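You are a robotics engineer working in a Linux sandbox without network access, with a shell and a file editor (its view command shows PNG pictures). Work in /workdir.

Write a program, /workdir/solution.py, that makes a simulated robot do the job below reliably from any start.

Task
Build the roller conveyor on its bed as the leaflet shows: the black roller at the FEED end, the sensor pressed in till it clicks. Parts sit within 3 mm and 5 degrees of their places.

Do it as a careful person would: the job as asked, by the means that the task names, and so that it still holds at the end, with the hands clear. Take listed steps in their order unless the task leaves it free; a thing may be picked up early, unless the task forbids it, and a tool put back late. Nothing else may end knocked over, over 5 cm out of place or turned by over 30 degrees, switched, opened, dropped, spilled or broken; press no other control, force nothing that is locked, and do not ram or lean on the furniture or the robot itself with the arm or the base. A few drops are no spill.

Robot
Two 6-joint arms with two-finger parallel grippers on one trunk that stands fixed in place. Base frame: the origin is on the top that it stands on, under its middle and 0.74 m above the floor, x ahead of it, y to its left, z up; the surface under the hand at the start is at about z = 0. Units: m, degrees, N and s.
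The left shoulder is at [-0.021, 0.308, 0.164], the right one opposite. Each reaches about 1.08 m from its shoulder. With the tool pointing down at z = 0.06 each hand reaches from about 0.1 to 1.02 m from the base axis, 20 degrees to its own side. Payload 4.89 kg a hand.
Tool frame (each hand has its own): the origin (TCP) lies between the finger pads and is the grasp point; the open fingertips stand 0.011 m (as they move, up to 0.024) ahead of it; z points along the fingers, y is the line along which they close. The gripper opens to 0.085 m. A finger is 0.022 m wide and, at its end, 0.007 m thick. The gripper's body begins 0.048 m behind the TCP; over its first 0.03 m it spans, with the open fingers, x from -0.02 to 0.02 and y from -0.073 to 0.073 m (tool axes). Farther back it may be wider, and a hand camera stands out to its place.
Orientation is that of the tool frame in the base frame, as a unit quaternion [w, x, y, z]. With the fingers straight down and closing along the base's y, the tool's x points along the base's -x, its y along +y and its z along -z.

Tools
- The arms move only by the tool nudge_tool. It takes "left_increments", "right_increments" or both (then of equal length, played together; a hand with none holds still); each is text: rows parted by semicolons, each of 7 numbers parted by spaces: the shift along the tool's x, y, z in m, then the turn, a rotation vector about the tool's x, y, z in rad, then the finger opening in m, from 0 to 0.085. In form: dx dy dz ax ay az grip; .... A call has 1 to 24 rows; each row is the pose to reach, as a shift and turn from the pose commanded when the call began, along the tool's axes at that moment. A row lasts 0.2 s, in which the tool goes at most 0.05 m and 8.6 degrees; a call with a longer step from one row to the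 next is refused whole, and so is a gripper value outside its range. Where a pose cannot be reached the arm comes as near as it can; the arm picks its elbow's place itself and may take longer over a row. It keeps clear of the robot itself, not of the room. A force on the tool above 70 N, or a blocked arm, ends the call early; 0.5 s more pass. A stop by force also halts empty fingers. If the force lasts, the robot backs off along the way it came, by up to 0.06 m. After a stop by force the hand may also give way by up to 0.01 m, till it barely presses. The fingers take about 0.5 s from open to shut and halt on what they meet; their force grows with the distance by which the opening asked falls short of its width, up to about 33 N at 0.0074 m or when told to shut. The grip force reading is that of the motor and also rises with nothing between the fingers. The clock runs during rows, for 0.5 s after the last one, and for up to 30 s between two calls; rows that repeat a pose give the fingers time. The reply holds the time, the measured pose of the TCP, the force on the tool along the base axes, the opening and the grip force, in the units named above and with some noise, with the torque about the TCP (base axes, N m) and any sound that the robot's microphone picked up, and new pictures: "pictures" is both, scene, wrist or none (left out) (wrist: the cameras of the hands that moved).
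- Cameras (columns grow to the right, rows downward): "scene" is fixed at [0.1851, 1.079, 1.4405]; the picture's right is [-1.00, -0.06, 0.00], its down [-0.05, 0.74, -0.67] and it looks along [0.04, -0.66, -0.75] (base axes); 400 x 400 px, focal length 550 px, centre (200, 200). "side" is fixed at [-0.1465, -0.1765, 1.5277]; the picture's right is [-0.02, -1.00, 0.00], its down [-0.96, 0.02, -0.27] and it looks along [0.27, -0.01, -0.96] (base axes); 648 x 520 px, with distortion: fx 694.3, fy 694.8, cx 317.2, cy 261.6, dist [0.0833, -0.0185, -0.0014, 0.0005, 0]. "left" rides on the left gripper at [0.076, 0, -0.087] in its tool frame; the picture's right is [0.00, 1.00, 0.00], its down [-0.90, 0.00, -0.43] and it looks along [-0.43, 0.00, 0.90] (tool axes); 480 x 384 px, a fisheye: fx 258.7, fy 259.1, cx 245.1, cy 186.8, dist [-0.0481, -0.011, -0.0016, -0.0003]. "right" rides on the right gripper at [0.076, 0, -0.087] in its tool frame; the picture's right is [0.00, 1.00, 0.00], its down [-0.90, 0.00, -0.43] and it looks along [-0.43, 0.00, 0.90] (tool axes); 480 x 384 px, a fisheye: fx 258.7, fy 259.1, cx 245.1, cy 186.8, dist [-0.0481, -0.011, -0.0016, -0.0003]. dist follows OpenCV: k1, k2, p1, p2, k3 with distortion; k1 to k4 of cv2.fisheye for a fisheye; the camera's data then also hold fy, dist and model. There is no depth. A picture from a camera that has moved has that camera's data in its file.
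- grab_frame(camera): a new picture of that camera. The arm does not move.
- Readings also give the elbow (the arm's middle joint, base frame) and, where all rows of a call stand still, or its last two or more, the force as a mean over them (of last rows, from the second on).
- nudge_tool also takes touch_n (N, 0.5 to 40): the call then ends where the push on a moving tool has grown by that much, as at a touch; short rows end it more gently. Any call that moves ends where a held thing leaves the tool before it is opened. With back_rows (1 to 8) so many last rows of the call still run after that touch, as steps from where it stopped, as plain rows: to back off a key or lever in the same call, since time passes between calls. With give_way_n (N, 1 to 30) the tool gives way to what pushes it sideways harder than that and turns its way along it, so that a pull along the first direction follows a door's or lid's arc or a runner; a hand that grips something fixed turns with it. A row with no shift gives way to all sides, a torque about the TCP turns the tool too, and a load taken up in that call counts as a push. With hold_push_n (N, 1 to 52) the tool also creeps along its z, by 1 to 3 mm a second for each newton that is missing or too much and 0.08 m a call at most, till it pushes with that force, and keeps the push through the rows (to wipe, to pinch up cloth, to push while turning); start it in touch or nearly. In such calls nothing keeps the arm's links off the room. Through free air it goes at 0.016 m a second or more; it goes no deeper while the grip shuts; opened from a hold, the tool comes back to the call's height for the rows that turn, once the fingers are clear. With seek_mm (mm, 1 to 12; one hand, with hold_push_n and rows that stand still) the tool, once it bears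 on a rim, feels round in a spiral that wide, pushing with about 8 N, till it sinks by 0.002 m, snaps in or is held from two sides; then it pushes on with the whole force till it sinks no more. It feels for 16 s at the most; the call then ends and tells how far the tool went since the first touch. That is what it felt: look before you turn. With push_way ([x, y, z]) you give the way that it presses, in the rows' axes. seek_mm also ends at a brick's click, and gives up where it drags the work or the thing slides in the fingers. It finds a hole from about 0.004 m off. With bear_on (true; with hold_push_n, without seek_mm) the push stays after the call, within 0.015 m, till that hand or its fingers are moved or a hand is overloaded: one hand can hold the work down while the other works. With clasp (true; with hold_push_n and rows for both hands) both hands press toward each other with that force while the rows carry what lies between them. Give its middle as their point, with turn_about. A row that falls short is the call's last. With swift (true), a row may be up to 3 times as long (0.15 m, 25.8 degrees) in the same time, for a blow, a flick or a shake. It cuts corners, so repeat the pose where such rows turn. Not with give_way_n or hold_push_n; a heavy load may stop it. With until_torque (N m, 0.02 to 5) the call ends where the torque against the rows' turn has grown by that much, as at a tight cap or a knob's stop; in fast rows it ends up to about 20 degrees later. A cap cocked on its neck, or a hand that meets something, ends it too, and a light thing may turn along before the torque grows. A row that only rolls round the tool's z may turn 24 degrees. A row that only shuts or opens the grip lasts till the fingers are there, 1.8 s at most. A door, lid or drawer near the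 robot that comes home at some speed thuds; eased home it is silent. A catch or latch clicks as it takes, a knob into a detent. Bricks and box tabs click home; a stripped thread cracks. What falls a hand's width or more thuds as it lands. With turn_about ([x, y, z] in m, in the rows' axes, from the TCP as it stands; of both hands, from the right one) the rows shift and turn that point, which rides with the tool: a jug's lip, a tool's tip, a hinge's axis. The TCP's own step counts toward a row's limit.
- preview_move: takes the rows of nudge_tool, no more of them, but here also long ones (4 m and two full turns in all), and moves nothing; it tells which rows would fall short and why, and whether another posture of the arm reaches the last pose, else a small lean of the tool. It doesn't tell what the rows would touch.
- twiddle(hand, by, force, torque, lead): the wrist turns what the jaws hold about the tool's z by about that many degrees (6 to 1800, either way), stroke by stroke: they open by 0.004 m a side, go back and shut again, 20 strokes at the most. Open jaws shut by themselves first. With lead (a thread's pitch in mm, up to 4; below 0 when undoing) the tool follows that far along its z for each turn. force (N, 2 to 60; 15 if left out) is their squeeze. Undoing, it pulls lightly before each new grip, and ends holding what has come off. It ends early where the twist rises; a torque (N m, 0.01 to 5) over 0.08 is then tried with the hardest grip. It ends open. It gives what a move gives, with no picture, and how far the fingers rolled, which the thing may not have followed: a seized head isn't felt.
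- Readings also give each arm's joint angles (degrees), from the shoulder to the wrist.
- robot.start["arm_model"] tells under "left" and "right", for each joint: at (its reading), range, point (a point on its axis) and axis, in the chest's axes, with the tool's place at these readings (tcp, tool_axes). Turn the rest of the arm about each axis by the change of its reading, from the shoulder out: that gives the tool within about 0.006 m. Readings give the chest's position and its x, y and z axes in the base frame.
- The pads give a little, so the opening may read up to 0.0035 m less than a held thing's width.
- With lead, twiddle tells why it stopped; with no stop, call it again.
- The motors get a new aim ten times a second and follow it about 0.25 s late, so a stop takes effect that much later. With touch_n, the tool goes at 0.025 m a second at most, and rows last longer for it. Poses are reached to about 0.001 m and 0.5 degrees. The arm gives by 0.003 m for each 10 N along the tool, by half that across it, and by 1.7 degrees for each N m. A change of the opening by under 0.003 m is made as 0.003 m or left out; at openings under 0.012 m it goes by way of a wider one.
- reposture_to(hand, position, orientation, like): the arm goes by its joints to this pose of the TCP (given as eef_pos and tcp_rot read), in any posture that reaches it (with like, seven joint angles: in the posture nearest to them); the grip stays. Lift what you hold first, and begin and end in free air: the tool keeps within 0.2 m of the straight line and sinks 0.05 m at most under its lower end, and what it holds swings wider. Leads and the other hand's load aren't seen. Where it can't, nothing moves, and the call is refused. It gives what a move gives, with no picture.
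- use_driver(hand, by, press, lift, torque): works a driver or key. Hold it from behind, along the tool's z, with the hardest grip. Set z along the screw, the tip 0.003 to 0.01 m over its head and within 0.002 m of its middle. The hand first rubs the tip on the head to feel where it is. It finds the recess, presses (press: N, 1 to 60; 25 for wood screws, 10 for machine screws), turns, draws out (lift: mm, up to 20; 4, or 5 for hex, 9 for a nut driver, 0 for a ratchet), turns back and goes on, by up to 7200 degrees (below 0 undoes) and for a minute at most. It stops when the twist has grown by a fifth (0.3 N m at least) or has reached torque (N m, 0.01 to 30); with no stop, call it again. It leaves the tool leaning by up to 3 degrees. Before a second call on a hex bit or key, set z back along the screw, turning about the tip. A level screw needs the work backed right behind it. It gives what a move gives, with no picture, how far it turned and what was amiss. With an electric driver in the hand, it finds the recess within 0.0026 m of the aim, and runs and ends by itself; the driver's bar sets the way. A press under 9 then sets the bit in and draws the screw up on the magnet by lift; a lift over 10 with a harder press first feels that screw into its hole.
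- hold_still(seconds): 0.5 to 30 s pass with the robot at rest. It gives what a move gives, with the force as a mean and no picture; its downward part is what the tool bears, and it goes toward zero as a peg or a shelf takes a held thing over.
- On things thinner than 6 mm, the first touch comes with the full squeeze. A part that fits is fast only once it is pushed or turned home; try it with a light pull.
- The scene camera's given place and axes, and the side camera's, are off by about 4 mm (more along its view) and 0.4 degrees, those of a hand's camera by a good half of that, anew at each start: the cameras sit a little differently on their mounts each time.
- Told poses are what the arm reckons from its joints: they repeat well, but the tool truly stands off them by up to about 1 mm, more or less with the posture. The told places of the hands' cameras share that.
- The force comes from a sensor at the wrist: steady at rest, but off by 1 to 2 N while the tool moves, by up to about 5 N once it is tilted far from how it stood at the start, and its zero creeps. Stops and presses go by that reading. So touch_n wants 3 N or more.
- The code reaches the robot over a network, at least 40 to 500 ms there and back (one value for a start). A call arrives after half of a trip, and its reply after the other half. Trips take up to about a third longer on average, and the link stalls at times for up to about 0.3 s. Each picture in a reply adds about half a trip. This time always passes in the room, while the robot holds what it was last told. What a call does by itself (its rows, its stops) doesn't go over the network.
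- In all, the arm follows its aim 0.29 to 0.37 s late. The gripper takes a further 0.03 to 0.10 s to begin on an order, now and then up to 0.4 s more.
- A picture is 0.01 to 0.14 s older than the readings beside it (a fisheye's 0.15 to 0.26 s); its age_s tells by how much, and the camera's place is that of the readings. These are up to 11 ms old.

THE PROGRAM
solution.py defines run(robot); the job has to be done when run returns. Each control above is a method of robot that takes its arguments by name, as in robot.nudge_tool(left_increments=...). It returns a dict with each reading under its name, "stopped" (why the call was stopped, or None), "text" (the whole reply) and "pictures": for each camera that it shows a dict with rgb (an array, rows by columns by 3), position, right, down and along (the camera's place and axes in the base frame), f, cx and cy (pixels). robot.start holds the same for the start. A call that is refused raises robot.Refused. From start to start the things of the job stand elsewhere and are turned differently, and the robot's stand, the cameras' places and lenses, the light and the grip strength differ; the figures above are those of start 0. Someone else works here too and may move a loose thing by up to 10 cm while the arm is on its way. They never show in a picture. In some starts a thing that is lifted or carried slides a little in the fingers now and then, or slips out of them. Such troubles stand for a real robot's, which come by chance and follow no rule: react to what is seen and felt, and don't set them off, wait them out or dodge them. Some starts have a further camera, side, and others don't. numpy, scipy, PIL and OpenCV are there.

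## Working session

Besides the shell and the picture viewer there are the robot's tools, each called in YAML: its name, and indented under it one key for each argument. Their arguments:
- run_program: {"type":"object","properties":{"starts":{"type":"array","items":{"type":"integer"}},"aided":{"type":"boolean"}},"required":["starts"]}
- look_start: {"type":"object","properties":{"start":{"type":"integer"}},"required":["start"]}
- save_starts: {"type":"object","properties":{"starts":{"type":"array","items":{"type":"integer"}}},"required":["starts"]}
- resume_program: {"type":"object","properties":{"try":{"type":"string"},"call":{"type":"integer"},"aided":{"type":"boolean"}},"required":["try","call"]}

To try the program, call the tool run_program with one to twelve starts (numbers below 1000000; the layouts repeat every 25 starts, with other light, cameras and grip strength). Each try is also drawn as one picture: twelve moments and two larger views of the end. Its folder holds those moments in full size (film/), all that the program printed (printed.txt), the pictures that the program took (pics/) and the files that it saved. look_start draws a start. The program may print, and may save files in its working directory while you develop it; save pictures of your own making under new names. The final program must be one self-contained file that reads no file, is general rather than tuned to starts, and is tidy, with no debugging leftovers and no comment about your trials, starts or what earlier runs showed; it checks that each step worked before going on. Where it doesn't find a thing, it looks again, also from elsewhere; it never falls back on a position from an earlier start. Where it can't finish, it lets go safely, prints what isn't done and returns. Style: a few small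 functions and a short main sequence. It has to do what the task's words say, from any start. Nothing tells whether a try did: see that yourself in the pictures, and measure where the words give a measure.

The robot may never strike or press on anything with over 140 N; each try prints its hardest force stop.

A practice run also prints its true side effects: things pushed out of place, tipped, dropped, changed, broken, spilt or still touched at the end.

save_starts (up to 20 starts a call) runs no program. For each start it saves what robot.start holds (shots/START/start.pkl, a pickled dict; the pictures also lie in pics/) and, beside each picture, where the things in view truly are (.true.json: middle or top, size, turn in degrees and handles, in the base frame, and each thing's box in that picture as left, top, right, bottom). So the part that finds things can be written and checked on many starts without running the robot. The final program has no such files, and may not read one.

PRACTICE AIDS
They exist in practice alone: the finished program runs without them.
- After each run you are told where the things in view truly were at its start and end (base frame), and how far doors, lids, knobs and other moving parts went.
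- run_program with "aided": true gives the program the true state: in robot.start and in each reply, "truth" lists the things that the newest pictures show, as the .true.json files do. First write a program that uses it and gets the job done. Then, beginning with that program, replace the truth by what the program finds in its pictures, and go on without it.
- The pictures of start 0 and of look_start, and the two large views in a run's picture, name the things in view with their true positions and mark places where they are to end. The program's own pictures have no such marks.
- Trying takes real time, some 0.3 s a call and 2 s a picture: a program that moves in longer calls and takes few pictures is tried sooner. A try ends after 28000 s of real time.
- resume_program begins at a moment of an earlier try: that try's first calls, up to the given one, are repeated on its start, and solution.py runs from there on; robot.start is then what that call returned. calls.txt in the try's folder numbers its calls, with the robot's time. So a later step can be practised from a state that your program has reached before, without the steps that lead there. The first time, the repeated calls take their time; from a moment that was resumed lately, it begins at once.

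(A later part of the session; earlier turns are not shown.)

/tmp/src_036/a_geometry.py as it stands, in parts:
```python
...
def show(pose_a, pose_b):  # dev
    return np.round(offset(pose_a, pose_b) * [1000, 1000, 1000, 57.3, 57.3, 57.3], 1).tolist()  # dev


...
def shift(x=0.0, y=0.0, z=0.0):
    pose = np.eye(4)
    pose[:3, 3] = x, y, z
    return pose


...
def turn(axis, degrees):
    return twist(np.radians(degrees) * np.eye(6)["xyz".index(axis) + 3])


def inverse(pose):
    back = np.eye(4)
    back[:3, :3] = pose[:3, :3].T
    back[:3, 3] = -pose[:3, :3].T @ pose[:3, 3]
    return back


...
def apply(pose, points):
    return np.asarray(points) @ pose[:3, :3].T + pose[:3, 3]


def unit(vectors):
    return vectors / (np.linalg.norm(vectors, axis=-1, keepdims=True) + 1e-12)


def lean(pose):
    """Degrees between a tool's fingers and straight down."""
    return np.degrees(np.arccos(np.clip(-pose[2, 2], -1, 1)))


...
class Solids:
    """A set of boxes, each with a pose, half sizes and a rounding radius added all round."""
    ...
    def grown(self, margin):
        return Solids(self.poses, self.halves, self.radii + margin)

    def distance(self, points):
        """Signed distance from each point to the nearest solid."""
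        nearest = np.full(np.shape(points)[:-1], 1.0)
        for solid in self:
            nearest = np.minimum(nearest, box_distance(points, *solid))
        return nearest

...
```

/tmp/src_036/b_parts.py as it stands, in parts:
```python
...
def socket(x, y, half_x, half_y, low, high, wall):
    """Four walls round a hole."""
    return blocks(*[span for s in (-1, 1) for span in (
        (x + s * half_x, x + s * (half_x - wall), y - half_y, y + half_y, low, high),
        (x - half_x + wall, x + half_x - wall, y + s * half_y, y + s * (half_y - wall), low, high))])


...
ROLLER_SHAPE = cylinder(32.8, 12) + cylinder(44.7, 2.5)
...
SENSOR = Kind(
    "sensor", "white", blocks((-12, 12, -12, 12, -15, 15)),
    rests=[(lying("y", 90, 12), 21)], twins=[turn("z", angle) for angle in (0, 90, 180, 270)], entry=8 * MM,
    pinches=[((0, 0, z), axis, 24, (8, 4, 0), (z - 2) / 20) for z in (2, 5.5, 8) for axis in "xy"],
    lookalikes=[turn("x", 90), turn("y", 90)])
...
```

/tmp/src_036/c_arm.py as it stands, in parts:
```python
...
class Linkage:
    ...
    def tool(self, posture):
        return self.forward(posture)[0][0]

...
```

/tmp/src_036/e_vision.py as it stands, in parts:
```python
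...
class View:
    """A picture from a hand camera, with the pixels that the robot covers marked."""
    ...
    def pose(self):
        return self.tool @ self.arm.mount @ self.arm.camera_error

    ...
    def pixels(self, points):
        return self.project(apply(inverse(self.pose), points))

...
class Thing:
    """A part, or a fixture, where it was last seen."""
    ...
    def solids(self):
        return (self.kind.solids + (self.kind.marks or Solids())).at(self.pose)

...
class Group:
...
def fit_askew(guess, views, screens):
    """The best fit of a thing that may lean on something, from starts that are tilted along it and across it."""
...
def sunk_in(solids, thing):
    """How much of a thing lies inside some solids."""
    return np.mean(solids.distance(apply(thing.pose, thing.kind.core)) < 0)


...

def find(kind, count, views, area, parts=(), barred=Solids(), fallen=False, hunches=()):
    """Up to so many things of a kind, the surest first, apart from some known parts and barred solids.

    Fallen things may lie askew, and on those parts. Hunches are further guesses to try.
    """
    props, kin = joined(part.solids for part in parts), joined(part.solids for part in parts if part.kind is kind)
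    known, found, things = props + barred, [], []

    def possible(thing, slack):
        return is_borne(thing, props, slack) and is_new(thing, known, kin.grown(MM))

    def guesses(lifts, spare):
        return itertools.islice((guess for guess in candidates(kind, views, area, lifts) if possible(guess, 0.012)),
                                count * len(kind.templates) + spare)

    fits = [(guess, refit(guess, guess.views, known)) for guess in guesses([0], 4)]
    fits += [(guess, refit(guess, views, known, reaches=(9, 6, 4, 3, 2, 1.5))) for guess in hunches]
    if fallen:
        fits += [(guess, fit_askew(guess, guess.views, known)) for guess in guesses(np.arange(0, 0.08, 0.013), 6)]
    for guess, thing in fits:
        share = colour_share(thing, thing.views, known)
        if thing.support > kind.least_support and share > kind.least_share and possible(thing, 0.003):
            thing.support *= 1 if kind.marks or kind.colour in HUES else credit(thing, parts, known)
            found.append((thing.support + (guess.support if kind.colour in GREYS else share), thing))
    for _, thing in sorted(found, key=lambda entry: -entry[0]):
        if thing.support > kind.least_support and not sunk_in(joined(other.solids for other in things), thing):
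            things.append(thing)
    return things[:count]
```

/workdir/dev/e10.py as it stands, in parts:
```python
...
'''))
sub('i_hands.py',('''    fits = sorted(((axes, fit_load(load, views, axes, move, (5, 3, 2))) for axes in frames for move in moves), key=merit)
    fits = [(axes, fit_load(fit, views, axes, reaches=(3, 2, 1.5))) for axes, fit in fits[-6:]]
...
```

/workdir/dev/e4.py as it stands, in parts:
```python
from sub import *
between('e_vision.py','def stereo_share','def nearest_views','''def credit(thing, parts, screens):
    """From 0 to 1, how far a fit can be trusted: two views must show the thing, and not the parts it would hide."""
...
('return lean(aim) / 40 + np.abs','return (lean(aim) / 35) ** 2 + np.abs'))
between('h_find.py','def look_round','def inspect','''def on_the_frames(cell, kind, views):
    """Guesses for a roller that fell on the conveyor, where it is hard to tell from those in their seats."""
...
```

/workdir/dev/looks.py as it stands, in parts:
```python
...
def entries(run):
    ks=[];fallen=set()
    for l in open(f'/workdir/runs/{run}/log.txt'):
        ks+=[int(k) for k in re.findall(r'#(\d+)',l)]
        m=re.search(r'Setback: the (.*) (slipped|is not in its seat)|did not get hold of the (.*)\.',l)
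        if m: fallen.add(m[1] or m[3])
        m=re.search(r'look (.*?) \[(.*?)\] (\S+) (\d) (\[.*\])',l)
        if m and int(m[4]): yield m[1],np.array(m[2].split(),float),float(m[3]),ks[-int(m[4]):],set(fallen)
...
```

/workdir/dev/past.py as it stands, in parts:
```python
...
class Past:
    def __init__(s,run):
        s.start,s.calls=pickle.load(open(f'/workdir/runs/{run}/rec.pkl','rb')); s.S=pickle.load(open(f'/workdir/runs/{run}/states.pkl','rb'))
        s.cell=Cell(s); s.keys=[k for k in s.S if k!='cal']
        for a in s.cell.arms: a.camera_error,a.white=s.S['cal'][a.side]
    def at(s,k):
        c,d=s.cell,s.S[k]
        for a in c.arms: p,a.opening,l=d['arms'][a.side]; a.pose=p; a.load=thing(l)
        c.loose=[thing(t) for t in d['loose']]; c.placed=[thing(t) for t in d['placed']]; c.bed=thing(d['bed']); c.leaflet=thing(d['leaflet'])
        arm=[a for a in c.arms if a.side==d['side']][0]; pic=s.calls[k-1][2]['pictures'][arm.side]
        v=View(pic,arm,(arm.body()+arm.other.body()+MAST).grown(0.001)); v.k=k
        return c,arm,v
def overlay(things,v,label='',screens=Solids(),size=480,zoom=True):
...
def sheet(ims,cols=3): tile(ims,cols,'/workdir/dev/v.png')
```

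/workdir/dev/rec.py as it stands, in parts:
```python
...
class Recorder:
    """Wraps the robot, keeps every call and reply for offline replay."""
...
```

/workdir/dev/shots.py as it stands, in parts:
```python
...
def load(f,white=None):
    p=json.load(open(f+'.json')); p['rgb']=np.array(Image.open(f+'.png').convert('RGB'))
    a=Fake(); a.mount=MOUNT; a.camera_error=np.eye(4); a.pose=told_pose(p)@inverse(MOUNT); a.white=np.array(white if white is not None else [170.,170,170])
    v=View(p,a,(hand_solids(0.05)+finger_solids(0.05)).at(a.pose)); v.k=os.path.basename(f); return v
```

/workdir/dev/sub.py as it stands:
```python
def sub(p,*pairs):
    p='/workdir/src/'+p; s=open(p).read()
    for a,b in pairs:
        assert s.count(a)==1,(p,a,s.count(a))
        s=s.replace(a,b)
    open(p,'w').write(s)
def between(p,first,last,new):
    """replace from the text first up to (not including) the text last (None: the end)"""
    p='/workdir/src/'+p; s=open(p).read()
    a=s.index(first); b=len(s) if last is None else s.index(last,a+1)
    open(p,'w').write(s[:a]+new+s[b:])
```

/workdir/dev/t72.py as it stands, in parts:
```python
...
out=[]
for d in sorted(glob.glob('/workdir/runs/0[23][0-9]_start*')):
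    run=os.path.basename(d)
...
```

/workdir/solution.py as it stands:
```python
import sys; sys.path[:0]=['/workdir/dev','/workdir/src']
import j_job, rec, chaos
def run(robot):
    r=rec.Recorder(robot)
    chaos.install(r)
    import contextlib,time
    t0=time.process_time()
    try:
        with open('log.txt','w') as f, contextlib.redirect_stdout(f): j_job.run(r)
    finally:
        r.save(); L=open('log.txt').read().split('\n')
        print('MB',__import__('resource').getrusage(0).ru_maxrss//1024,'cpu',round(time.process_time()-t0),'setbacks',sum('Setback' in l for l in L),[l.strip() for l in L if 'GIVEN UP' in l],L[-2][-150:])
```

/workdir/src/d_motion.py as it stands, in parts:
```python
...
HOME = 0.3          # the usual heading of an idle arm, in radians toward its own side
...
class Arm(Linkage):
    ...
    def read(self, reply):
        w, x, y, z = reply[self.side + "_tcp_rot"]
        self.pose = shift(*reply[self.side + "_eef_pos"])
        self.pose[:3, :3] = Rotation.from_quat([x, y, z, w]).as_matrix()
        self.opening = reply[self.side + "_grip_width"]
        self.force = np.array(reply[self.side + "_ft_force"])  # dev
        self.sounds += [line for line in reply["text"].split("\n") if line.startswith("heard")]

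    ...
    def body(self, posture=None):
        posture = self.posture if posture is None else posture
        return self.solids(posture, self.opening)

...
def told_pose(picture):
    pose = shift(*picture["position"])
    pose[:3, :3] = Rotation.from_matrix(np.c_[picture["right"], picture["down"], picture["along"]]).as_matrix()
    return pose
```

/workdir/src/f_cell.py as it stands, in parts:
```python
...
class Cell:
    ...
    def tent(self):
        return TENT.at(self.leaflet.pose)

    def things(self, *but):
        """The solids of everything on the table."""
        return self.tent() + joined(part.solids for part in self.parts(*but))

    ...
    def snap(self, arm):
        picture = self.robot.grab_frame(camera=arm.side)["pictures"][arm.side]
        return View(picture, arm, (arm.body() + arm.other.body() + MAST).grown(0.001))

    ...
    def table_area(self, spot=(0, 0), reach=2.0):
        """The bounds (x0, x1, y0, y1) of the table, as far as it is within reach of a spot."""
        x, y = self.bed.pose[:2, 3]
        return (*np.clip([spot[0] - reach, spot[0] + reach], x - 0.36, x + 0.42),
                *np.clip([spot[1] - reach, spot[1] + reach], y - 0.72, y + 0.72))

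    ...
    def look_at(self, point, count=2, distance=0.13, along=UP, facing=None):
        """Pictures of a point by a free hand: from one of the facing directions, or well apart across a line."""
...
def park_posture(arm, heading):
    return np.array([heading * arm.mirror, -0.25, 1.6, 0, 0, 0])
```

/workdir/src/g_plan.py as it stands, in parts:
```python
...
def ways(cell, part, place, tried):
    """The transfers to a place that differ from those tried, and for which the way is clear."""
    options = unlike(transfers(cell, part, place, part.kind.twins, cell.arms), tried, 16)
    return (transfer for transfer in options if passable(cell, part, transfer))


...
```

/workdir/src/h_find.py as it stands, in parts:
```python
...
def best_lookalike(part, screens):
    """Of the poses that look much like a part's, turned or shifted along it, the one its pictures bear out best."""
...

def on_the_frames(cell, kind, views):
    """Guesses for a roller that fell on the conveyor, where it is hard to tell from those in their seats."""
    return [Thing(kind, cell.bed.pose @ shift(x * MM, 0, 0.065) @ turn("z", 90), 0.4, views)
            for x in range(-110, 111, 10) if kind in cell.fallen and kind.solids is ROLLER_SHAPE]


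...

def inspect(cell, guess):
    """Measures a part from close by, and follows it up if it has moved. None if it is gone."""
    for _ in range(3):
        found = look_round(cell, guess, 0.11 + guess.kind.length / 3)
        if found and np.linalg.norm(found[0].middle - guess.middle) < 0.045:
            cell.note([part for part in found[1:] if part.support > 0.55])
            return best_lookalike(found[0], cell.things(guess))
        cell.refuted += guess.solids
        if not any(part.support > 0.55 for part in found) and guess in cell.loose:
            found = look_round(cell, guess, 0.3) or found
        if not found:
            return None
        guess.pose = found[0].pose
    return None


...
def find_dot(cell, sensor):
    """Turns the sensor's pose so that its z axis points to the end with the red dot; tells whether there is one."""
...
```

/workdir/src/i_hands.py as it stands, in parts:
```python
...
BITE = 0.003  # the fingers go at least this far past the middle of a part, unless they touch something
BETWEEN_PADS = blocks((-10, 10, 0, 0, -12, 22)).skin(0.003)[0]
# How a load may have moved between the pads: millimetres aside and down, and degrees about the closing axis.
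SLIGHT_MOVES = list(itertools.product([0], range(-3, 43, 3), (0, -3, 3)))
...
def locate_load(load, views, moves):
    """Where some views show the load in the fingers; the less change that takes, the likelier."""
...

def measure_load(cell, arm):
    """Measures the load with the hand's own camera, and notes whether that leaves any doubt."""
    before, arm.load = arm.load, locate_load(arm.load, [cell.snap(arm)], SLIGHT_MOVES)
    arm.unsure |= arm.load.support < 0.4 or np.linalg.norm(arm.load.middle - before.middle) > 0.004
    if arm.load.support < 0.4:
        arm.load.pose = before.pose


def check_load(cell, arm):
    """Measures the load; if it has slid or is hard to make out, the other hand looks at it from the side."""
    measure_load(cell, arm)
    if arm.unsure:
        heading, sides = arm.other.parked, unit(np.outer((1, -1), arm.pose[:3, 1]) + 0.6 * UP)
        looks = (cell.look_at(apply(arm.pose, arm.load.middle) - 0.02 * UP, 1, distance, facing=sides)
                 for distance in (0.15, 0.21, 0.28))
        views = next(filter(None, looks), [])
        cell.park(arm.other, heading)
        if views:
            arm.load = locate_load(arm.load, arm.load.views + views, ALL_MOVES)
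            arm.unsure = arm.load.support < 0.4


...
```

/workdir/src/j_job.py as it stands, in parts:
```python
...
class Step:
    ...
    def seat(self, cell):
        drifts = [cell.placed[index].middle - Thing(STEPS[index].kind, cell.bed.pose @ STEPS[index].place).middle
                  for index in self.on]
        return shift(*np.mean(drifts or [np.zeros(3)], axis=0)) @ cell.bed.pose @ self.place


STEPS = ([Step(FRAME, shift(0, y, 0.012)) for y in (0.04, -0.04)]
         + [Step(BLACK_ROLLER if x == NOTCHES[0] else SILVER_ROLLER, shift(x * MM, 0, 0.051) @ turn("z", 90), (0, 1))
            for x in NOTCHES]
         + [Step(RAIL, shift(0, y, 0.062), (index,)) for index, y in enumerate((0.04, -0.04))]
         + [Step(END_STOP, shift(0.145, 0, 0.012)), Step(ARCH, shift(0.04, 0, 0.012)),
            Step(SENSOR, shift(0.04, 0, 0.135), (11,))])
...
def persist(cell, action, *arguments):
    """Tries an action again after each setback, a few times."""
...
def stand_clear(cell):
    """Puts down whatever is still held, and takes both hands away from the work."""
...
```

```bash
cd /workdir; for f in runs/02[89]_*/log.txt runs/03[3469]_*/log.txt; do awk -v f=$f '/^sensor$/{s=1} s&&/right lean|left lean/{l=$3} s&&/lowered|pressed|sought/{o=o" "$1 substr($0,index($0,"["),18)} s&&/placed sensor \[/{ if(!p){p=substr($0,index($0,"["))}} END{print substr(f,6,12),l,o,p}' $f; done | cut -c1-170 | head -48
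```

```text
028_start204 30  lowered[ 0.4 -0.1  1.7] [ [0.4, 0.8, 1.7, -0.0, 0.1, -0.0] 2.0 support 1.00
028_start205 15  lowered[ 0.3 -0.6  3.9] [ pressed[ 0.3 -0.7  3.8] [ [-0.3, 0.9, 0.1, 0.6, 0.0, -0.0] 1.1 support 0.93
028_start208   
028_start211 15  lowered[ 0.3 -0.1  2.8] [ [-0.0, -0.7, 0.3, 0.1, -0.2, -0.0] 0.8 support 0.94
028_start212 15  
028_start214   
028_start215   
028_start218 15  lowered[0.4 0.1 4.8] [-3. pressed[-0.5  0.   0.9] [ [0.2, 0.0, 0.4, 0.0, -0.2, 0.0] 0.5 support 0.83
028_start219 15  lowered[ 0.2 -0.2  6.2] [ pressed[ 0.1 -0.3  1.6] [ [0.8, -0.6, 0.6, -0.0, -0.2, 0.1] 1.3 support 0.95
028_start220 15  lowered[-0.4  0.   2.8] [ [-0.2, -0.6, 0.5, 0.0, -0.0, 0.1] 0.8 support 0.81
028_start222   
028_start223   
029_start308 15  lowered[0.1 0.2 1.8] [2.1 [1.0, -0.0, 0.3, -0.0, 0.1, 0.0] 1.1 support 0.94
029_start312 15  lowered[-0.1 -0.2  2.3] [ [0.5, 0.0, 0.4, -0.0, -0.0, 0.0] 0.6 support 0.96
029_start314 30  lowered[-0.   0.   8.5] [ pressed[0.1 0.1 8.2] [-3. sought[-1.5 -1.3  1.4] [ [-0.5, -0.3, 1.5, 0.0, 0.1, 0.0] 1.6 support 0.98
029_start315 15  lowered[-0.3  0.3  2.8] [ [-0.5, -0.3, 1.0, -0.0, 0.2, 0.0] 1.2 support 0.75
029_start322 0  lowered[ 0.2 -0.7 -0.1] [ lowered[ 0.2 -0.9  0.1] [ [-0.2, -0.1, 0.1, -0.0, -0.3, 0.0] 0.3 support 1.00
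029_start323 15  lowered[-0.1  0.3  8.6] [ pressed[-0.2  0.7  8.5] [ sought[-1.  -3.6  3. ] [ [-0.6, -0.2, 1.0, 0.0, 0.0, 0.0] 1.2 support 0.59
033_start400 15  lowered[-0.1  0.6  9.9] [ pressed[-0.1  0.9  9.8] [ sought[-0.8 -2.8  3.4] [ [-0.3, 0.7, 0.2, 0.2, 0.3, 0.0] 0.9 support 0.96
033_start401 15  lowered[-0.1  0.4  8.2] [ pressed[-0.3  0.6  8.1] [ sought[-2.1  6.2  7.5] [ lowered[0.  0.4 9.1] [-1. pressed[0.  0.2 9.1] [-0. sought[-0.2 -0.5  2.1] [
033_start402 15  lowered[-0.4  0.1  9.4] [ pressed[-0.3  0.4  9.3] [ sought[-1.8 -2.5  3.1] [ [0.3, -0.2, -0.3, -0.4, 0.4, -0.1] 0.6 support 1.00
033_start403 15  lowered[ 0.2 -0.   1.9] [ [-0.5, 0.1, 0.4, -0.1, -0.3, 0.0] 0.7 support 1.00
033_start406 15  lowered[0.4 0.5 9.7] [-0. pressed[0.3 0.4 9.6] [ 0. sought[ 0.6 -0.2  3.8] [ [-0.5, 1.1, 0.1, -0.2, 0.2, -0.1] 1.2 support 1.00
033_start407 15  lowered[-0.4  0.4  1.5] [ [0.7, -0.2, 0.2, 0.0, 0.1, 0.0] 0.7 support 0.94
033_start424 15  lowered[ 0.1 -0.1  1.7] [ [0.6, 0.1, 0.4, -0.0, 0.1, -0.1] 0.8 support 0.98
034_start504 30  lowered[-0.1  0.3  8.1] [ pressed[-0.5  1.2  8.2] [ sought[-0.4 -2.9  2.5] [ [0.3, -0.1, 0.2, 0.0, 0.0, 0.0] 0.4 support 0.90
034_start509   
034_start510 15  lowered[ 0.2 -0.8  2.7] [ [0.1, -0.6, 0.2, 0.1, -0.2, -0.0] 0.7 support 0.97
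034_start513 15  lowered[0.  0.1 3.9] [1.7 pressed[0.  0.5 3.5] [ 2. [0.2, 1.0, -0.1, 0.4, 0.4, -0.0] 1.1 support 1.00
034_start516 15  lowered[-0.2  0.5  7.5] [ pressed[-0.4  1.   7. ] [ sought[ 0.6 -2.   3.6] [ [0.4, -0.6, 0.8, -0.1, -0.4, -0.1] 1.2 support 1.00
034_start517 15  lowered[-0.  -0.2  1.4] [ [0.8, -0.4, 0.3, 0.0, -0.1, 0.1] 0.9 support 0.95
034_start521 15  lowered[-0.4 -0.3  1.4] [ [0.7, -0.7, 0.4, 0.1, -0.2, 0.0] 1.1 support 0.91
036_start601 15  lowered[-0.3  0.4  9. ] [ pressed[-0.4  0.1  9. ] [ sought[-1.4 -2.3  3.7] [ [0.0, 0.2, 0.3, -0.1, 0.0, 0.0] 0.4 support 1.00
036_start602 15  lowered[-0.7 -0.1  7.7] [ pressed[-0.7  0.4  7.6] [ sought[ 0.1 -2.2  3.1] [ [0.1, 0.8, -0.4, 0.1, -0.2, 0.1] 0.9 support 1.00
036_start605 30  lowered[0.  0.1 1.7] [-1. [-0.0, -0.3, 0.3, 0.0, -0.2, -0.0] 0.4 support 0.83
036_start609 15  lowered[-0.1  0.1  4.6] [ pressed[-0.2  0.1  4.3] [ [0.1, 1.0, 0.6, 0.2, 0.4, -0.1] 1.2 support 1.00
036_start611 15  lowered[ 0.3 -0.2  1.5] [ [0.5, 0.0, 0.1, 0.0, 0.0, -0.0] 0.6 support 0.94
036_start618 15  lowered[-0.2 -0.   2.7] [ [-0.2, -0.2, 0.1, 0.0, -0.1, -0.0] 0.3 support 0.83
036_start620 15  lowered[0.  0.1 2.2] [-1. [0.2, -0.3, 0.3, 0.0, -0.2, 0.0] 0.6 support 0.81
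039_start708 15  lowered[-0.2  0.1  6.9] [ pressed[-0.3  0.2  6.8] [ sought[ 0.8 -1.8  3.3] [ [0.5, -0.6, 0.0, 0.9, -0.6, -0.1] 0.9 support 0.99
039_start716   
039_start724 15  lowered[ 0.3 -0.   1.5] [ [0.2, -0.2, 0.4, 0.0, -0.2, 0.2] 0.6 support 0.78
```

```bash
cd /workdir/dev; cat > t75.py <<'E'
from past import *
import glob,re,os
for d in sorted(glob.glob('/workdir/runs/0[23][0-9]_start*')):
    run=os.path.basename(d)
    if int(run[:3]) not in (28,29,33,34,36,39) or not os.path.exists(d+'/states.pkl'): continue
    t=open(d+'/log.txt').read()
    if '\nsensor\n' not in t: continue
    t=t[t.index('\nsensor\n'):]
    m=re.search(r'#(\d+)    in hand (\[.*?\]).*\n    bed (\[.*?\]) (\S+)\n    lowered (\[.*?\])',t)
    if not m: continue
    k=int(m[1]); S=pickle.load(open(d+'/states.pkl','rb')); st=S[k]
    side=[s for s in st['arms'] if st['arms'][s][2]][0]; tool=st['arms'][side][0]
    bed=st['bed'][1]; b=bed[:3,:3]@np.array(eval(m[3])[:3]); z=tool[:3,2]; h=unit(z*[1,1,0])
    low=np.array(m[5][1:-1].split(),float)
    s=re.search(r'sought (\[.*?\])',t[m.end():m.end()+200]); so=np.array(s[1][1:-1].split(),float) if s else None
    ih=np.array(eval(m[2])); ihb=tool[:3,:3]@ih[:3]
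    print(run[-3:],side[0],f'lean {lean(tool):.0f} hd {np.degrees(np.arctan2(z[1],z[0])):4.0f} bed_along {b@h:4.1f} ih_along {ihb@h:4.1f} pitch {ih[4]:4.1f} low {low[2]:4.1f}',f'seek along {so@h:4.1f}' if s else '')
E
python t75.py | sort -k8,8n
```

```text
424 l lean 75 hd   90 bed_along -2.2 ih_along -1.1 pitch -2.7 low  1.7 
605 r lean 60 hd   -0 bed_along -1.9 ih_along  1.1 pitch  2.8 low  1.7 
724 l lean 75 hd   90 bed_along -1.8 ih_along -0.8 pitch -0.2 low  1.5 
315 l lean 71 hd  -90 bed_along -1.3 ih_along  0.0 pitch -0.2 low  2.8 
323 l lean 75 hd  -90 bed_along -1.3 ih_along  2.7 pitch -0.3 low  8.6 
602 l lean 72 hd  -90 bed_along -1.3 ih_along  2.2 pitch -0.2 low  7.7 seek along  2.2
513 l lean 74 hd  -90 bed_along -1.1 ih_along  0.1 pitch -0.4 low  3.9 
521 l lean 75 hd   90 bed_along -1.1 ih_along  0.2 pitch  0.2 low  1.4 
601 l lean 75 hd  -90 bed_along -1.1 ih_along  3.1 pitch -0.3 low  9.0 
618 l lean 72 hd   91 bed_along -1.1 ih_along  0.4 pitch -0.3 low  2.7 
211 l lean 75 hd   90 bed_along -1.0 ih_along  0.1 pitch -0.0 low  2.8 
400 l lean 75 hd  -90 bed_along -1.0 ih_along  1.9 pitch  2.7 low  9.9 
401 l lean 75 hd  -90 bed_along -1.0 ih_along  0.1 pitch -2.8 low  8.2 seek along -6.2
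510 l lean 74 hd   90 bed_along -1.0 ih_along  0.2 pitch  0.3 low  2.7 
517 l lean 75 hd   90 bed_along -1.0 ih_along -0.1 pitch -0.3 low  1.4 
308 l lean 75 hd   90 bed_along -0.9 ih_along -0.7 pitch -0.5 low  1.8 
708 l lean 75 hd   90 bed_along -0.9 ih_along -0.3 pitch -3.1 low  6.9 seek along -1.8
406 l lean 74 hd  -90 bed_along -0.8 ih_along  0.0 pitch  2.7 low  9.7 
611 l lean 75 hd   90 bed_along -0.8 ih_along -0.2 pitch  0.2 low  1.5 
312 l lean 75 hd   90 bed_along -0.7 ih_along -0.2 pitch -0.2 low  2.3 
322 r lean 93 hd  -90 bed_along -0.7 ih_along  0.3 pitch  3.5 low  0.1 
407 l lean 75 hd   90 bed_along -0.6 ih_along  0.0 pitch -0.1 low  1.5 
205 r lean 75 hd  -90 bed_along -0.5 ih_along  0.1 pitch  0.5 low  3.9 
218 l lean 75 hd   90 bed_along -0.5 ih_along -0.1 pitch  0.4 low  4.8 
609 l lean 75 hd  -90 bed_along -0.5 ih_along  0.1 pitch -0.4 low  4.6 
204 l lean 63 hd  -91 bed_along -0.4 ih_along  0.7 pitch -0.1 low  1.7 
516 l lean 75 hd   90 bed_along -0.3 ih_along  0.2 pitch -0.4 low  7.5 seek along -2.0
219 l lean 75 hd   90 bed_along -0.1 ih_along  0.4 pitch  0.6 low  6.2 
403 r lean 74 hd  -90 bed_along  0.0 ih_along  0.1 pitch  0.4 low  1.9 
220 l lean 74 hd   90 bed_along  0.1 ih_along -0.3 pitch  0.4 low  2.8 
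620 l lean 75 hd   90 bed_along  0.2 ih_along  0.2 pitch -0.1 low  2.2 
504 l lean 63 hd  -90 bed_along  0.4 ih_along  3.2 pitch -0.0 low  8.1 
314 l lean 63 hd  -90 bed_along  1.1 ih_along  3.5 pitch -0.1 low  8.5 
402 l lean 75 hd  -90 bed_along  1.3 ih_along  2.8 pitch -0.3 low  9.4 
```

```bash
cd /workdir/dev; cat > t76.py <<'E'
from past import *
import glob,re,os,contextlib,io
ims=[]
for run in ('029_start323','036_start601','033_start402','034_start504','033_start406','039_start708'):
    t=open(f'/workdir/runs/{run}/log.txt').read(); t=t[t.index('\nsensor\n'):]
    ms=re.findall(r'#(\d+)    in hand (\[.*?\]) (.*)',t)[:2]; print(run,ms)
    P=Past(run); c,a,v0=P.at(int(ms[0][0])); c,a,v=P.at(int(ms[1][0])); a.load.views=[v0]
    with contextlib.redirect_stdout(io.StringIO()): new=locate_load(a.load,[v],SLIGHT_MOVES)
    ims.append(overlay([Thing(SENSOR,a.pose@a.load.pose),Thing(SENSOR,a.pose@new.pose)],v,run[-3:],size=330)); del P
sheet(ims)
E
OMP_NUM_THREADS=1 python t76.py | cut -c1-230
```

```text
029_start323 [('406', '[-0.5, -0.1, -0.0, -0.0, -0.4, -0.0]', 'support 0.89 evidence 75 views 1'), ('410', '[-1.4, -0.0, 2.4, 0.0, -0.3, -0.0]', 'support 1.00 evidence 65 views 1')]
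036_start601 [('416', '[-0.7, -0.0, -0.2, -0.0, -0.1, 0.0]', 'support 0.94 evidence 66 views 1'), ('420', '[-1.5, -0.0, 2.8, -0.0, -0.3, 0.0]', 'support 1.00 evidence 73 views 1')]
033_start402 [('442', '[-0.1, 0.0, 0.4, -0.0, 0.0, 0.0]', 'support 1.00 evidence 77 views 1'), ('446', '[-1.1, -0.0, 2.6, -0.0, -0.3, 0.0]', 'support 0.78 evidence 46 views 1')]
034_start504 [('485', '[0.0, -0.0, 0.4, 0.0, 2.9, -0.0]', 'support 0.98 evidence 91 views 1'), ('489', '[-1.5, -0.0, 2.8, 0.1, -0.0, -0.1]', 'support 1.00 evidence 87 views 1')]
033_start406 [('413', '[-1.2, -0.0, 1.5, 0.0, -0.4, -0.0]', 'support 0.90 evidence 44 views 1'), ('417', '[-0.4, 0.1, -0.1, -0.0, 2.7, 0.0]', 'support 0.84 evidence 75 views 1')]
039_start708 [('470', '[-0.3, 0.0, -1.9, 0.0, -0.0, 0.0]', 'support 0.43 evidence 10 views 1'), ('473', '[0.1, -0.0, -0.3, -0.0, -3.1, 0.0]', 'support 1.00 evidence 58 views 1')]
```

View /workdir/dev/v.png

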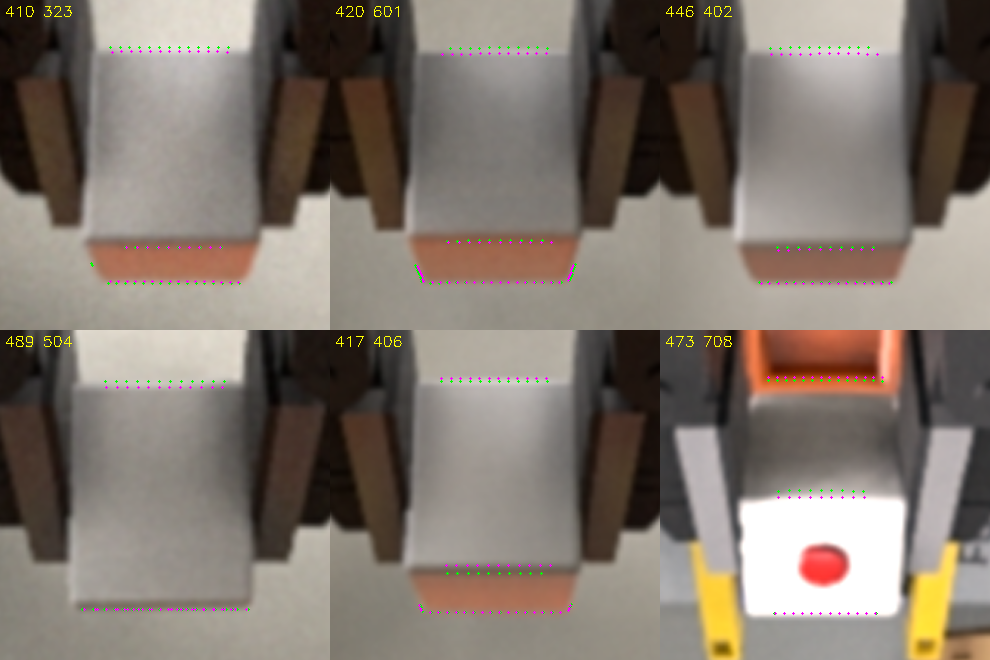

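```bash
cd /workdir/dev; cat > e11.py <<'E'
from sub import *
sub('i_hands.py',('''    before, arm.load = arm.load, locate_load(arm.load, [cell.snap(arm)], SLIGHT_MOVES)
    arm.unsure |= arm.load.support < 0.4 or np.linalg.norm(arm.load.middle - before.middle) > 0.004
    if arm.load.support < 0.4:
        arm.load.pose = before.pose
''','''    view = cell.snap(arm)
    before, arm.load = arm.load, locate_load(arm.load, [view], SLIGHT_MOVES)
    old, new = (view.pixels(apply(arm.pose @ load.pose, load.kind.core)) for load in (before, arm.load))
    log(f"    moved px {np.abs(new - old).max():.1f}")  # dev
    if before.kind is SENSOR and np.abs(new - old).max() < FAINT_MOVE:
        arm.load.pose = before.pose
    arm.unsure |= arm.load.support < 0.4 or np.linalg.norm(arm.load.middle - before.middle) > 0.004
    if arm.load.support < 0.4:
        arm.load.pose = before.pose
'''),
('''BETWEEN_PADS = ''','''FAINT_MOVE = 3  # pixels; the fingers hide too much of the sensor for a smaller move to be believed
BETWEEN_PADS = '''))
E
python e11.py; cat > t77.py <<'E'
from past import *
import glob,re,os,contextlib,io,i_hands
for d in sorted(glob.glob('/workdir/runs/0[23][0-9]_start*')):
    run=os.path.basename(d)
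    if int(run[:3]) not in (28,29,33,34,36,39) or not os.path.exists(d+'/states.pkl'): continue
    t=open(d+'/log.txt').read()
    if '\nsensor\n' not in t: continue
    t=t[t.index('\nsensor\n'):]
    ms=re.findall(r'#(\d+)    in hand (\[.*?\]) (.*) views 1',t)[:2]
    if len(ms)<2: continue
    P=Past(run); c,a,v0=P.at(int(ms[0][0])); first=a.load; c,a,v=P.at(int(ms[1][0])); out=[]
    if first is None or a.load is None: continue
    for view,prev in (v0,[]),(v,[v0]):
        first.views=prev
        with contextlib.redirect_stdout(io.StringIO()): new=locate_load(first,[view],SLIGHT_MOVES)
        o,n=(view.pixels(apply(view.tool@l.pose,l.kind.core)) for l in (first,new))
        m=(new.middle-first.middle)*1000
        out.append(f'{np.abs(n-o).max():4.1f}px ({m[0]:4.1f},{m[2]:4.1f}) s{new.support:.2f}')
    low=re.search(r'lowered (\[.*?\])',t)
    print(run[-3:],*out,low and low[1][1:-1].split()[2]); del P
E
OMP_NUM_THREADS=1 python t77.py | paste - - | cut -c1-170
```

```text
204  1.4px (-0.2, 0.1) s0.98  2.3px (-1.0, 2.4) s1.00 1.7	205  0.6px (-0.2,-0.1) s0.64  0.6px (-0.2, 0.1) s0.97 3.9
211  1.8px (-0.4,-0.7) s0.67  1.7px (-1.3, 0.6) s0.74 2.8	218  7.1px (-1.0,-2.4) s0.72  5.6px (-0.9,-2.7) s0.97 4.8
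219  3.4px (-0.5,-1.8) s0.64  2.9px (-0.6,-1.0) s0.95 6.2	220  1.5px (-0.3,-0.4) s0.69  3.2px (-0.2,-0.8) s1.00 2.8
308  2.8px (-0.6,-1.1) s0.90  3.7px (-0.5,-2.3) s0.97 1.8	312  0.8px (-0.2,-0.2) s0.64  0.9px (-0.1,-0.6) s0.79 2.3
314  1.8px ( 1.6,-2.0) s0.96  2.0px ( 0.1, 0.7) s0.94 8.5	315  4.7px ( 0.3,-3.2) s0.69  4.9px (-2.1,-0.7) s0.79 2.8
322  2.2px (-0.4,-0.9) s0.65  7.8px (-10.4,18.1) s0.46 -0.1	323  1.0px (-0.5,-0.0) s0.89  0.9px (-1.5, 1.9) s0.84 8.6
400  0.9px (-0.5, 0.0) s1.00  1.8px (-1.1, 2.1) s0.72 9.9	401  1.3px (-0.2,-0.7) s0.77  2.2px (-0.3,-0.5) s0.97 8.2
402  0.5px (-0.1, 0.4) s1.00  2.9px (-2.3, 4.5) s0.97 9.4	403  1.9px (-0.5,-0.6) s0.85  2.5px (-1.7, 0.7) s1.00 1.9
406  0.8px (-1.2, 1.5) s0.90  0.7px (-0.1,-0.2) s0.85 9.7	407  2.3px (-0.5,-0.8) s0.59  3.2px (-2.0, 0.5) s1.00 1.5
424  1.6px (-0.3,-0.7) s0.56  2.2px (-1.8, 0.9) s1.00 1.7	504  1.8px ( 0.1, 0.3) s0.98  2.9px (-1.2, 3.0) s1.00 8.1
510  2.9px (-0.5,-1.2) s0.60  3.2px (-1.8, 0.2) s1.00 2.7	513  0.7px (-1.3, 1.7) s0.74  0.6px (-1.1, 1.5) s0.82 3.9
516  4.9px (-0.8,-2.7) s0.60  4.6px (-0.8,-2.6) s1.00 7.5	517  3.3px (-0.7,-1.5) s0.67  3.3px (-0.5,-1.9) s1.00 1.4
521  3.5px (-0.7,-1.4) s0.68  4.2px (-2.7, 0.8) s0.97 1.4	601  1.7px (-0.7,-0.2) s0.94  1.7px (-0.8,-0.2) s0.85 9.
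602  3.0px (-0.4,-0.8) s0.66  3.3px (-1.4,-0.5) s0.55 7.7	605  2.1px (-0.4,-0.9) s0.67  0.1px ( 0.0, 0.1) s0.45 1.7
609  1.5px (-0.6,-0.4) s0.99  1.5px (-0.7,-0.2) s1.00 4.6	611  1.6px (-0.3,-0.7) s0.59  3.5px (-0.8,-1.4) s0.97 1.5
618  4.5px (-0.6,-1.2) s0.80  3.7px (-0.4,-0.9) s1.00 2.7	620  2.3px (-0.3,-1.2) s0.78  2.3px (-1.3,-0.0) s1.00 2.2
708  3.3px (-0.3,-1.9) s0.43  1.7px (-1.1, 0.3) s0.86 6.9	724  1.6px (-0.3,-0.5) s0.63  2.9px (-0.5,-1.3) s0.80 1.5
```

```bash
cd /workdir/dev; cat > e12.py <<'E'
from sub import *
sub('i_hands.py',('''FAINT_MOVE = 3  # pixels; the fingers hide too much of the sensor for a smaller move to be believed
''',''))
between('i_hands.py','def measure_load','def check_load','''def measure_load(cell, arm):
    """Measures the load with the hand's own camera, and notes whether that leaves any doubt.

    The fingers hide so much of the sensor that this one view can only tell whether it has slid far.
    """
    before, arm.load = arm.load, locate_load(arm.load, [cell.snap(arm)], SLIGHT_MOVES)
    arm.unsure |= arm.load.support < 0.4 or np.linalg.norm(arm.load.middle - before.middle) > 0.004
    if arm.load.support < 0.4 or before.kind is SENSOR:
        arm.load.pose = before.pose


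''')
sub('e_vision.py',('''def find(kind, count, views, area, parts=(), barred=Solids(), fallen=False, hunches=()):''','''def find(kind, count, views, area, parts=(), barred=Solids(), heights=(), hunches=()):'''),
('''    Fallen things may lie askew, and on those parts. Hunches are further guesses to try.''','''    Fallen things may lie askew and on those parts, at some heights. Hunches are further guesses to try.'''),
('''    if fallen:
        fits += [(guess, fit_askew(guess, guess.views, known)) for guess in guesses(np.arange(0, 0.08, 0.013), 6)]
''','''    fits += [(guess, fit_askew(guess, guess.views, known)) for guess in guesses(heights, 6)]
'''))
between('h_find.py','def on_the_frames','def inspect','''def on_the_conveyor(cell, kind, views):
    """Guesses for a grey part that fell on the conveyor: a roller across the frames, the sensor cocked in its socket."""
    if kind.solids is ROLLER_SHAPE:
        poses = [shift(x * MM, 0, 0.065) @ turn("z", 90) for x in range(-110, 111, 10)]
    else:
        poses = [shift(0.04, 0, 0.138) @ turn(axis, tilt) for axis in "xy" for tilt in (-20, 0, 20) if kind is SENSOR]
    return [Thing(kind, cell.bed.pose @ pose, 0.4, views) for pose in poses]


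def look_round(cell, guess, distance):
    """The parts of a guess's kind that new pictures from that distance show; the sure and near ones first."""
    kind, spot, reach = guess.kind, guess.middle, 0.2 + distance / 3
    views = cell.look_at(spot, distance=distance, along=guess.pose[:3, 0])
    parts, heights, hunches = [part for part in cell.parts(guess) if part.kind is not SENSOR], [], []
    if kind in cell.fallen:
        heights = np.arange(0, 0.14 if kind is SENSOR else 0.08, 0.013)
        hunches = [hunch for hunch in on_the_conveyor(cell, kind, views) if np.linalg.norm(hunch.middle - spot) < reach]
    found = find(kind, 2, views, cell.table_area(spot, reach), parts, cell.tent(), heights, hunches)
    found = [part for part in found if part.support > 0.55 or sunk_in(cell.refuted, part) < 0.3]
    log("    look", kind.name, np.round(spot, 3), round(distance, 2), len(views),  # dev
        [(np.round(part.middle, 3).tolist(), round(float(part.support), 2)) for part in found])  # dev
    return sorted(found, key=lambda part: np.linalg.norm(part.middle - spot) / 2 - min(part.support, 0.6))


''')
E
python e12.py; cat > t78.py <<'E'
from past import *
import json,re,h_find,time
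P=Past('039_start724'); k=[k for k in P.keys if len(P.S[k]['placed'])==12][-1]
c,a,v=P.at(k); a=c.arms[0]; c.arms[1].pose=c.arms[1].tool(park_posture(c.arms[1],HOME)); a.load=None; a.opening=0.046
def load(n):
    d=json.load(open(f'/workdir/runs/038_start724/pics/{n}_left.json')); d['rgb']=cv2.imread(f'/workdir/runs/038_start724/pics/{n}_left.png')[...,::-1]
    a.pose=told_pose(d)@inverse(a.mount); v=View(d,a,(a.body()+a.other.body()+MAST).grown(0.001)); v.k=n; return v
c.fallen.add(SENSOR); ims=[]
for pair,dist in ((530,533),0.12),((523,527),0.16),((536,539),0.3):
    views=[load(n) for n in pair]; c.look_at=lambda *x,**y:views
    g=Thing(SENSOR,STEPS[-1].seat(c)); c.loose=[g]; t=time.time()
    f=look_round(c,g,dist); print(round(time.time()-t,1))
    if f:
        p=best_lookalike(f[0],c.things(g)); ok=find_dot(c,p); print(ok,show(g.pose,p.pose),lean(p.pose@turn('x',180)))
        c.loose=[p]; ims+=[overlay([p],v,size=300,screens=c.things(p)) for v in views]
        print('landed',any(Thing(SENSOR,g.pose@t).solids.distance(apply(p.pose,SENSOR.core)).max()<0.001 for t in SENSOR.twins))
        w=next(ways(c,p,g.pose,[]),None); print(w and (w.arm.side,lean(w.start),w.opening,w.depth,w.grasp[:3,3].round(3)))
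sheet(ims,4)
E
OMP_NUM_THREADS=1 python t78.py | cut -c1-200
```

```text
    look sensor [0.311 0.009 0.136] 0.12 2 [([0.31, 0.011, 0.138], 0.86), ([0.524, 0.136, 0.037], 0.43)]
1.8
    lookalikes [0.1, -0.0, 0.0, -0.2, -0.2, -0.1] 0.86 0.86 False
    dot [np.float64(0.6189385175704956), np.float64(0.4634165525436401)]
True [-2.2, -0.7, 2.8, -1.2, -21.3, -0.8] 21.316372853016006
landed False
('left', np.float64(6.377527053992), 0.046, 0.008, array([0.004, 0.   , 0.018]))
    look sensor [0.311 0.009 0.136] 0.16 2 [([0.311, 0.011, 0.137], 0.94)]
1.9
    lookalikes [0.0, -0.0, -0.1, -0.1, -0.2, 0.1] 0.94 0.93 False
    dot [np.float64(0.5230567872524261), np.float64(0.330473804473877)]
True [-2.4, 0.1, 1.6, -0.3, -20.6, -0.2] 20.549004903261302
landed False
('left', np.float64(5.554936901239529), 0.046, 0.008, array([0.004, 0.   , 0.018]))
    look sensor [0.311 0.009 0.136] 0.3 2 [([0.31, 0.012, 0.137], 0.96)]
1.7
    lookalikes [-0.1, 0.0, 0.1, 0.3, 0.5, -0.1] 0.96 0.97 False
    dot [np.float64(0.3168800115585326), np.float64(0.2562077045440674)]
True [-3.4, -0.1, 1.7, 0.6, -19.0, -0.6] 18.927942064547715
landed False
('left', np.float64(3.9780370684898116), 0.046, 0.008, array([0.004, 0.   , 0.018]))
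```

View /workdir/dev/v.png

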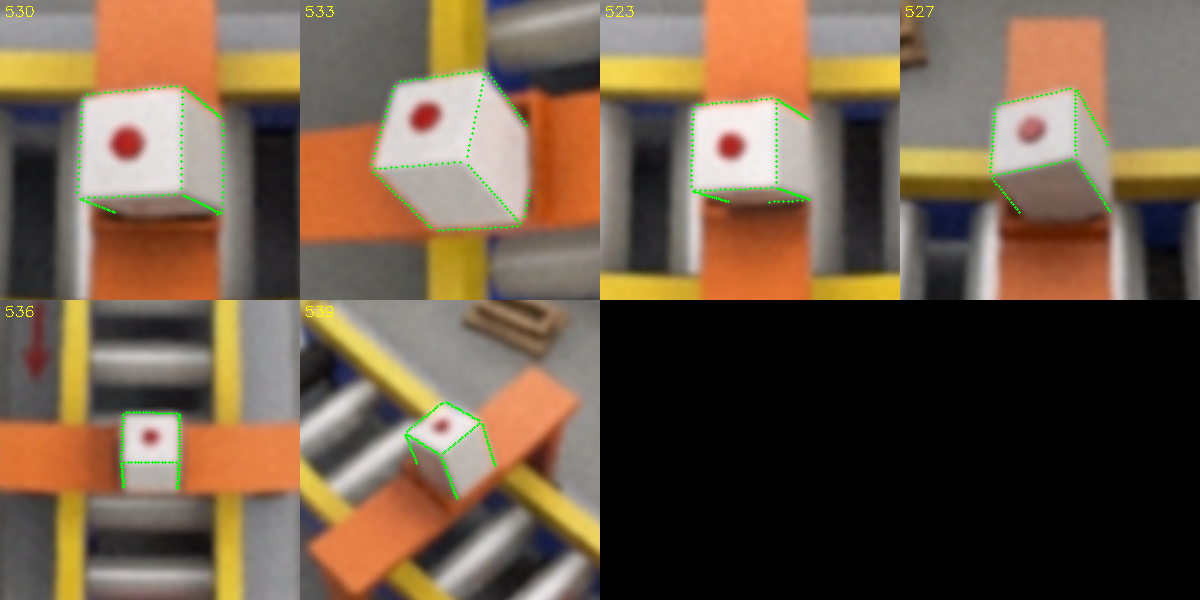

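```bash
cd /workdir/dev; cat mkresume.py resume.py resume.json; echo; sed -n 430,448p ../runs/038_start724/calls.txt | tr '\n' ';'; python - <<'E'
L=[l.split() for l in open('/workdir/runs/038_start724/calls.txt') if l.strip()]
g=[l[0] for l in L if l[-1]=='grab_frame']; print(g[104:111])
import glob,re
fs=sorted(glob.glob('/workdir/runs/038_start724/pics/*.png'),key=lambda f:int(re.findall(r'(\d+)_',f.split('/')[-1])[0])); print([f.split('/')[-1] for f in fs[:3]],len(fs),len(g))
E
```

```text
"""mkresume.py RUN K CALL NSTEPS ...: set up solution.py to resume at call CALL with the state of snap K"""
import sys,json,pickle,shutil
a=sys.argv[1:]; out=[]
for i in range(0,len(a),4):
    run,k,call,n=a[i],*map(int,a[i+1:i+4]); calls=pickle.load(open(f'/workdir/runs/{run}/rec.pkl','rb'))[1]
    out.append([run,k,call,n,[c[2]['time_s'] for c in calls[:call] if not isinstance(c[2],str) and 'time_s' in c[2]][-1]])
json.dump(out,open('/workdir/dev/resume.json','w')); print(out); shutil.copy('/workdir/dev/rewrap.py','/workdir/solution.py')
"""cell_from(robot, run, k, call): the Cell as it was at snap k of a run, with the arms as the resumed robot has them"""
from past import *
import rec
def cell_from(robot,run,k,call):
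    P=Past(run); c,arm,v=P.at(k); r=rec.Recorder(robot); r.start=P.start
    c.robot=r
    for a in c.arms: a.robot=r
    last=[x[2] for x in P.calls[:call] if x[0]=='nudge_tool'][-1]
    for a in c.arms:
        a.read(last)
        g=[x[1][a.side+'_increments'] for x in P.calls[:call] if x[0]=='nudge_tool' and a.side+'_increments' in x[1]][-1]
        a.grip=float(g.split()[-1])
    return c,r
[["029_start308", 186, 185, 4, 356.4], ["028_start211", 299, 298, 1, 582.9], ["028_start205", 298, 297, 1, 579.9]]
430 787.4 s preview_move;431 790.9 s nudge_tool;432 794.4 s nudge_tool;433 794.5 s grab_frame;434 795.1 s preview_move;435 796.9 s nudge_tool;436 800.4 s nudge_tool;437 803.6 s nudge_tool;438 805.5 s nudge_tool;439 807.9 s nudge_tool;440 808.1 s grab_frame;441 808.5 s preview_move;442 811.9 s nudge_tool;443 812.1 s grab_frame;444 812.5 s preview_move;445 816.7 s nudge_tool;446 816.9 s grab_frame;447 817.9 s preview_move;448 822.9 s nudge_tool;['473', '476', '479', '482', '485', '488', '491']
['000_scene.png', '000_left.png', '000_right.png'] 644 640
```

```bash
cd /workdir/dev; sed -n 455,480p ../runs/038_start724/calls.txt | awk '{printf "%s %s %s; ", $1,$2,substr($4,1,4)}'; echo; cat rewrap.py
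```

```text
455 837.9 nudg; 456 840.9 nudg; 457 842.7 nudg; 458 845.2 nudg; 459 845.4 grab; 460 846.0 prev; 461 849.8 nudg; 462 853.7 nudg; 463 853.9 grab; 464 854.4 prev; 465 856.3 nudg; 466 859.8 nudg; 467 862.2 nudg; 468 864.7 nudg; 469 866.9 nudg; 470 869.4 nudg; 471 869.6 prev; 472 874.5 nudg; 473 874.6 grab; 474 875.0 prev; 475 877.4 nudg; 476 877.6 grab; 477 878.1 prev; 478 880.6 nudg; 479 880.8 grab; 480 881.1 prev; 
import sys; sys.path[:0]=['/workdir/dev','/workdir/src']
import json,contextlib,numpy as np
import j_job,resume,past
from j_job import *
def run(robot):
    name,k,call,n=json.load(open('/workdir/dev/resume.json'))[0] if False else min(json.load(open('/workdir/dev/resume.json')),key=lambda e:abs(e[4]-robot.start['time_s']))[:4]
    P=past.Past(name); views=[P.at(j)[2] for j in P.keys[:16]]; c0=P.at(P.keys[16])[0]; first=[t.middle for t in c0.loose if t.kind in ON_BARE_TABLE]
    cell,r=resume.cell_from(robot,name,k,call); cell.views=views
    spots = cell.bed.middle * [1, 1, 0] + np.mgrid[-0.08:0.25:0.08, -0.56:0.6:0.08, 0:1].reshape(3, -1).T
    cell.bare_spots=first+[s for s in spots if looks_bare(views,s)]
    cell.fallen.add(STEPS[len(cell.placed)].kind)
    try:
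        with open('log.txt','w') as f, contextlib.redirect_stdout(f):
            for arm in cell.arms:
                if arm.load:
                    i=P.keys.index(k); g=P.S[P.keys[i-1]]; step=STEPS[len(cell.placed)]; arm.held=arm.opening; arm.other.parked=HOME
                    tool=P.calls[k-3][2]; arm2=Arm(P,arm.side); arm2.read(tool); arm.origin=[(arm2.pose,past.thing(g['loose'][0]))]
                    twin=inverse(step.seat(cell))@P.S[P.keys[i+1]]['arms'][arm.side][0]@arm.load.pose; twin[:3,3]=0
                    twin=turn('z',180*(twin[0,0]<0))@turn('x',np.degrees(np.arctan2(twin[2,1],twin[2,2]))) if step.kind.solids is ROLLER_SHAPE else min(step.kind.twins,key=lambda t:pose_error(t,twin)[1])
                    try:
                        measure_load(cell,arm); deliver(cell,step,Transfer(arm,None,twin,None,None,0,0,0,arm.held+0.005,HOME)); print('  STEP DONE at once'); n-=1
                    except Setback as e: print('Setback',e); recover(cell)
            for step in STEPS[len(cell.placed):][:n]:
                persist(cell,install,step); print('  STEP DONE',step.kind.name,len(r.calls))
            stand_clear(cell)
    finally:
        r.save(); print([l.strip() for l in open('log.txt') if 'Setback' in l or 'STEP' in l])
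```

```bash
cd /workdir; cat > solution.py <<'E'
import sys; sys.path[:0]=['/workdir/dev','/workdir/src']
import contextlib,past,rec
from j_job import *
def run(robot):
    P=past.Past('039_start724'); k=[k for k in P.keys if len(P.S[k]['placed'])==12][-1]
    c=P.at(k)[0]; r=rec.Recorder(robot); c.robot=r
    for a in c.arms: a.robot=r; a.load=None; a.read(robot.start); a.grip=a.opening
    c.loose=[Thing(SENSOR,STEPS[-1].seat(c))]; c.fallen.add(SENSOR)
    persist(c,install,STEPS[-1]); persist(c,press_home,c.placed[-1]); stand_clear(c)
E
```

```text
(no output)
```

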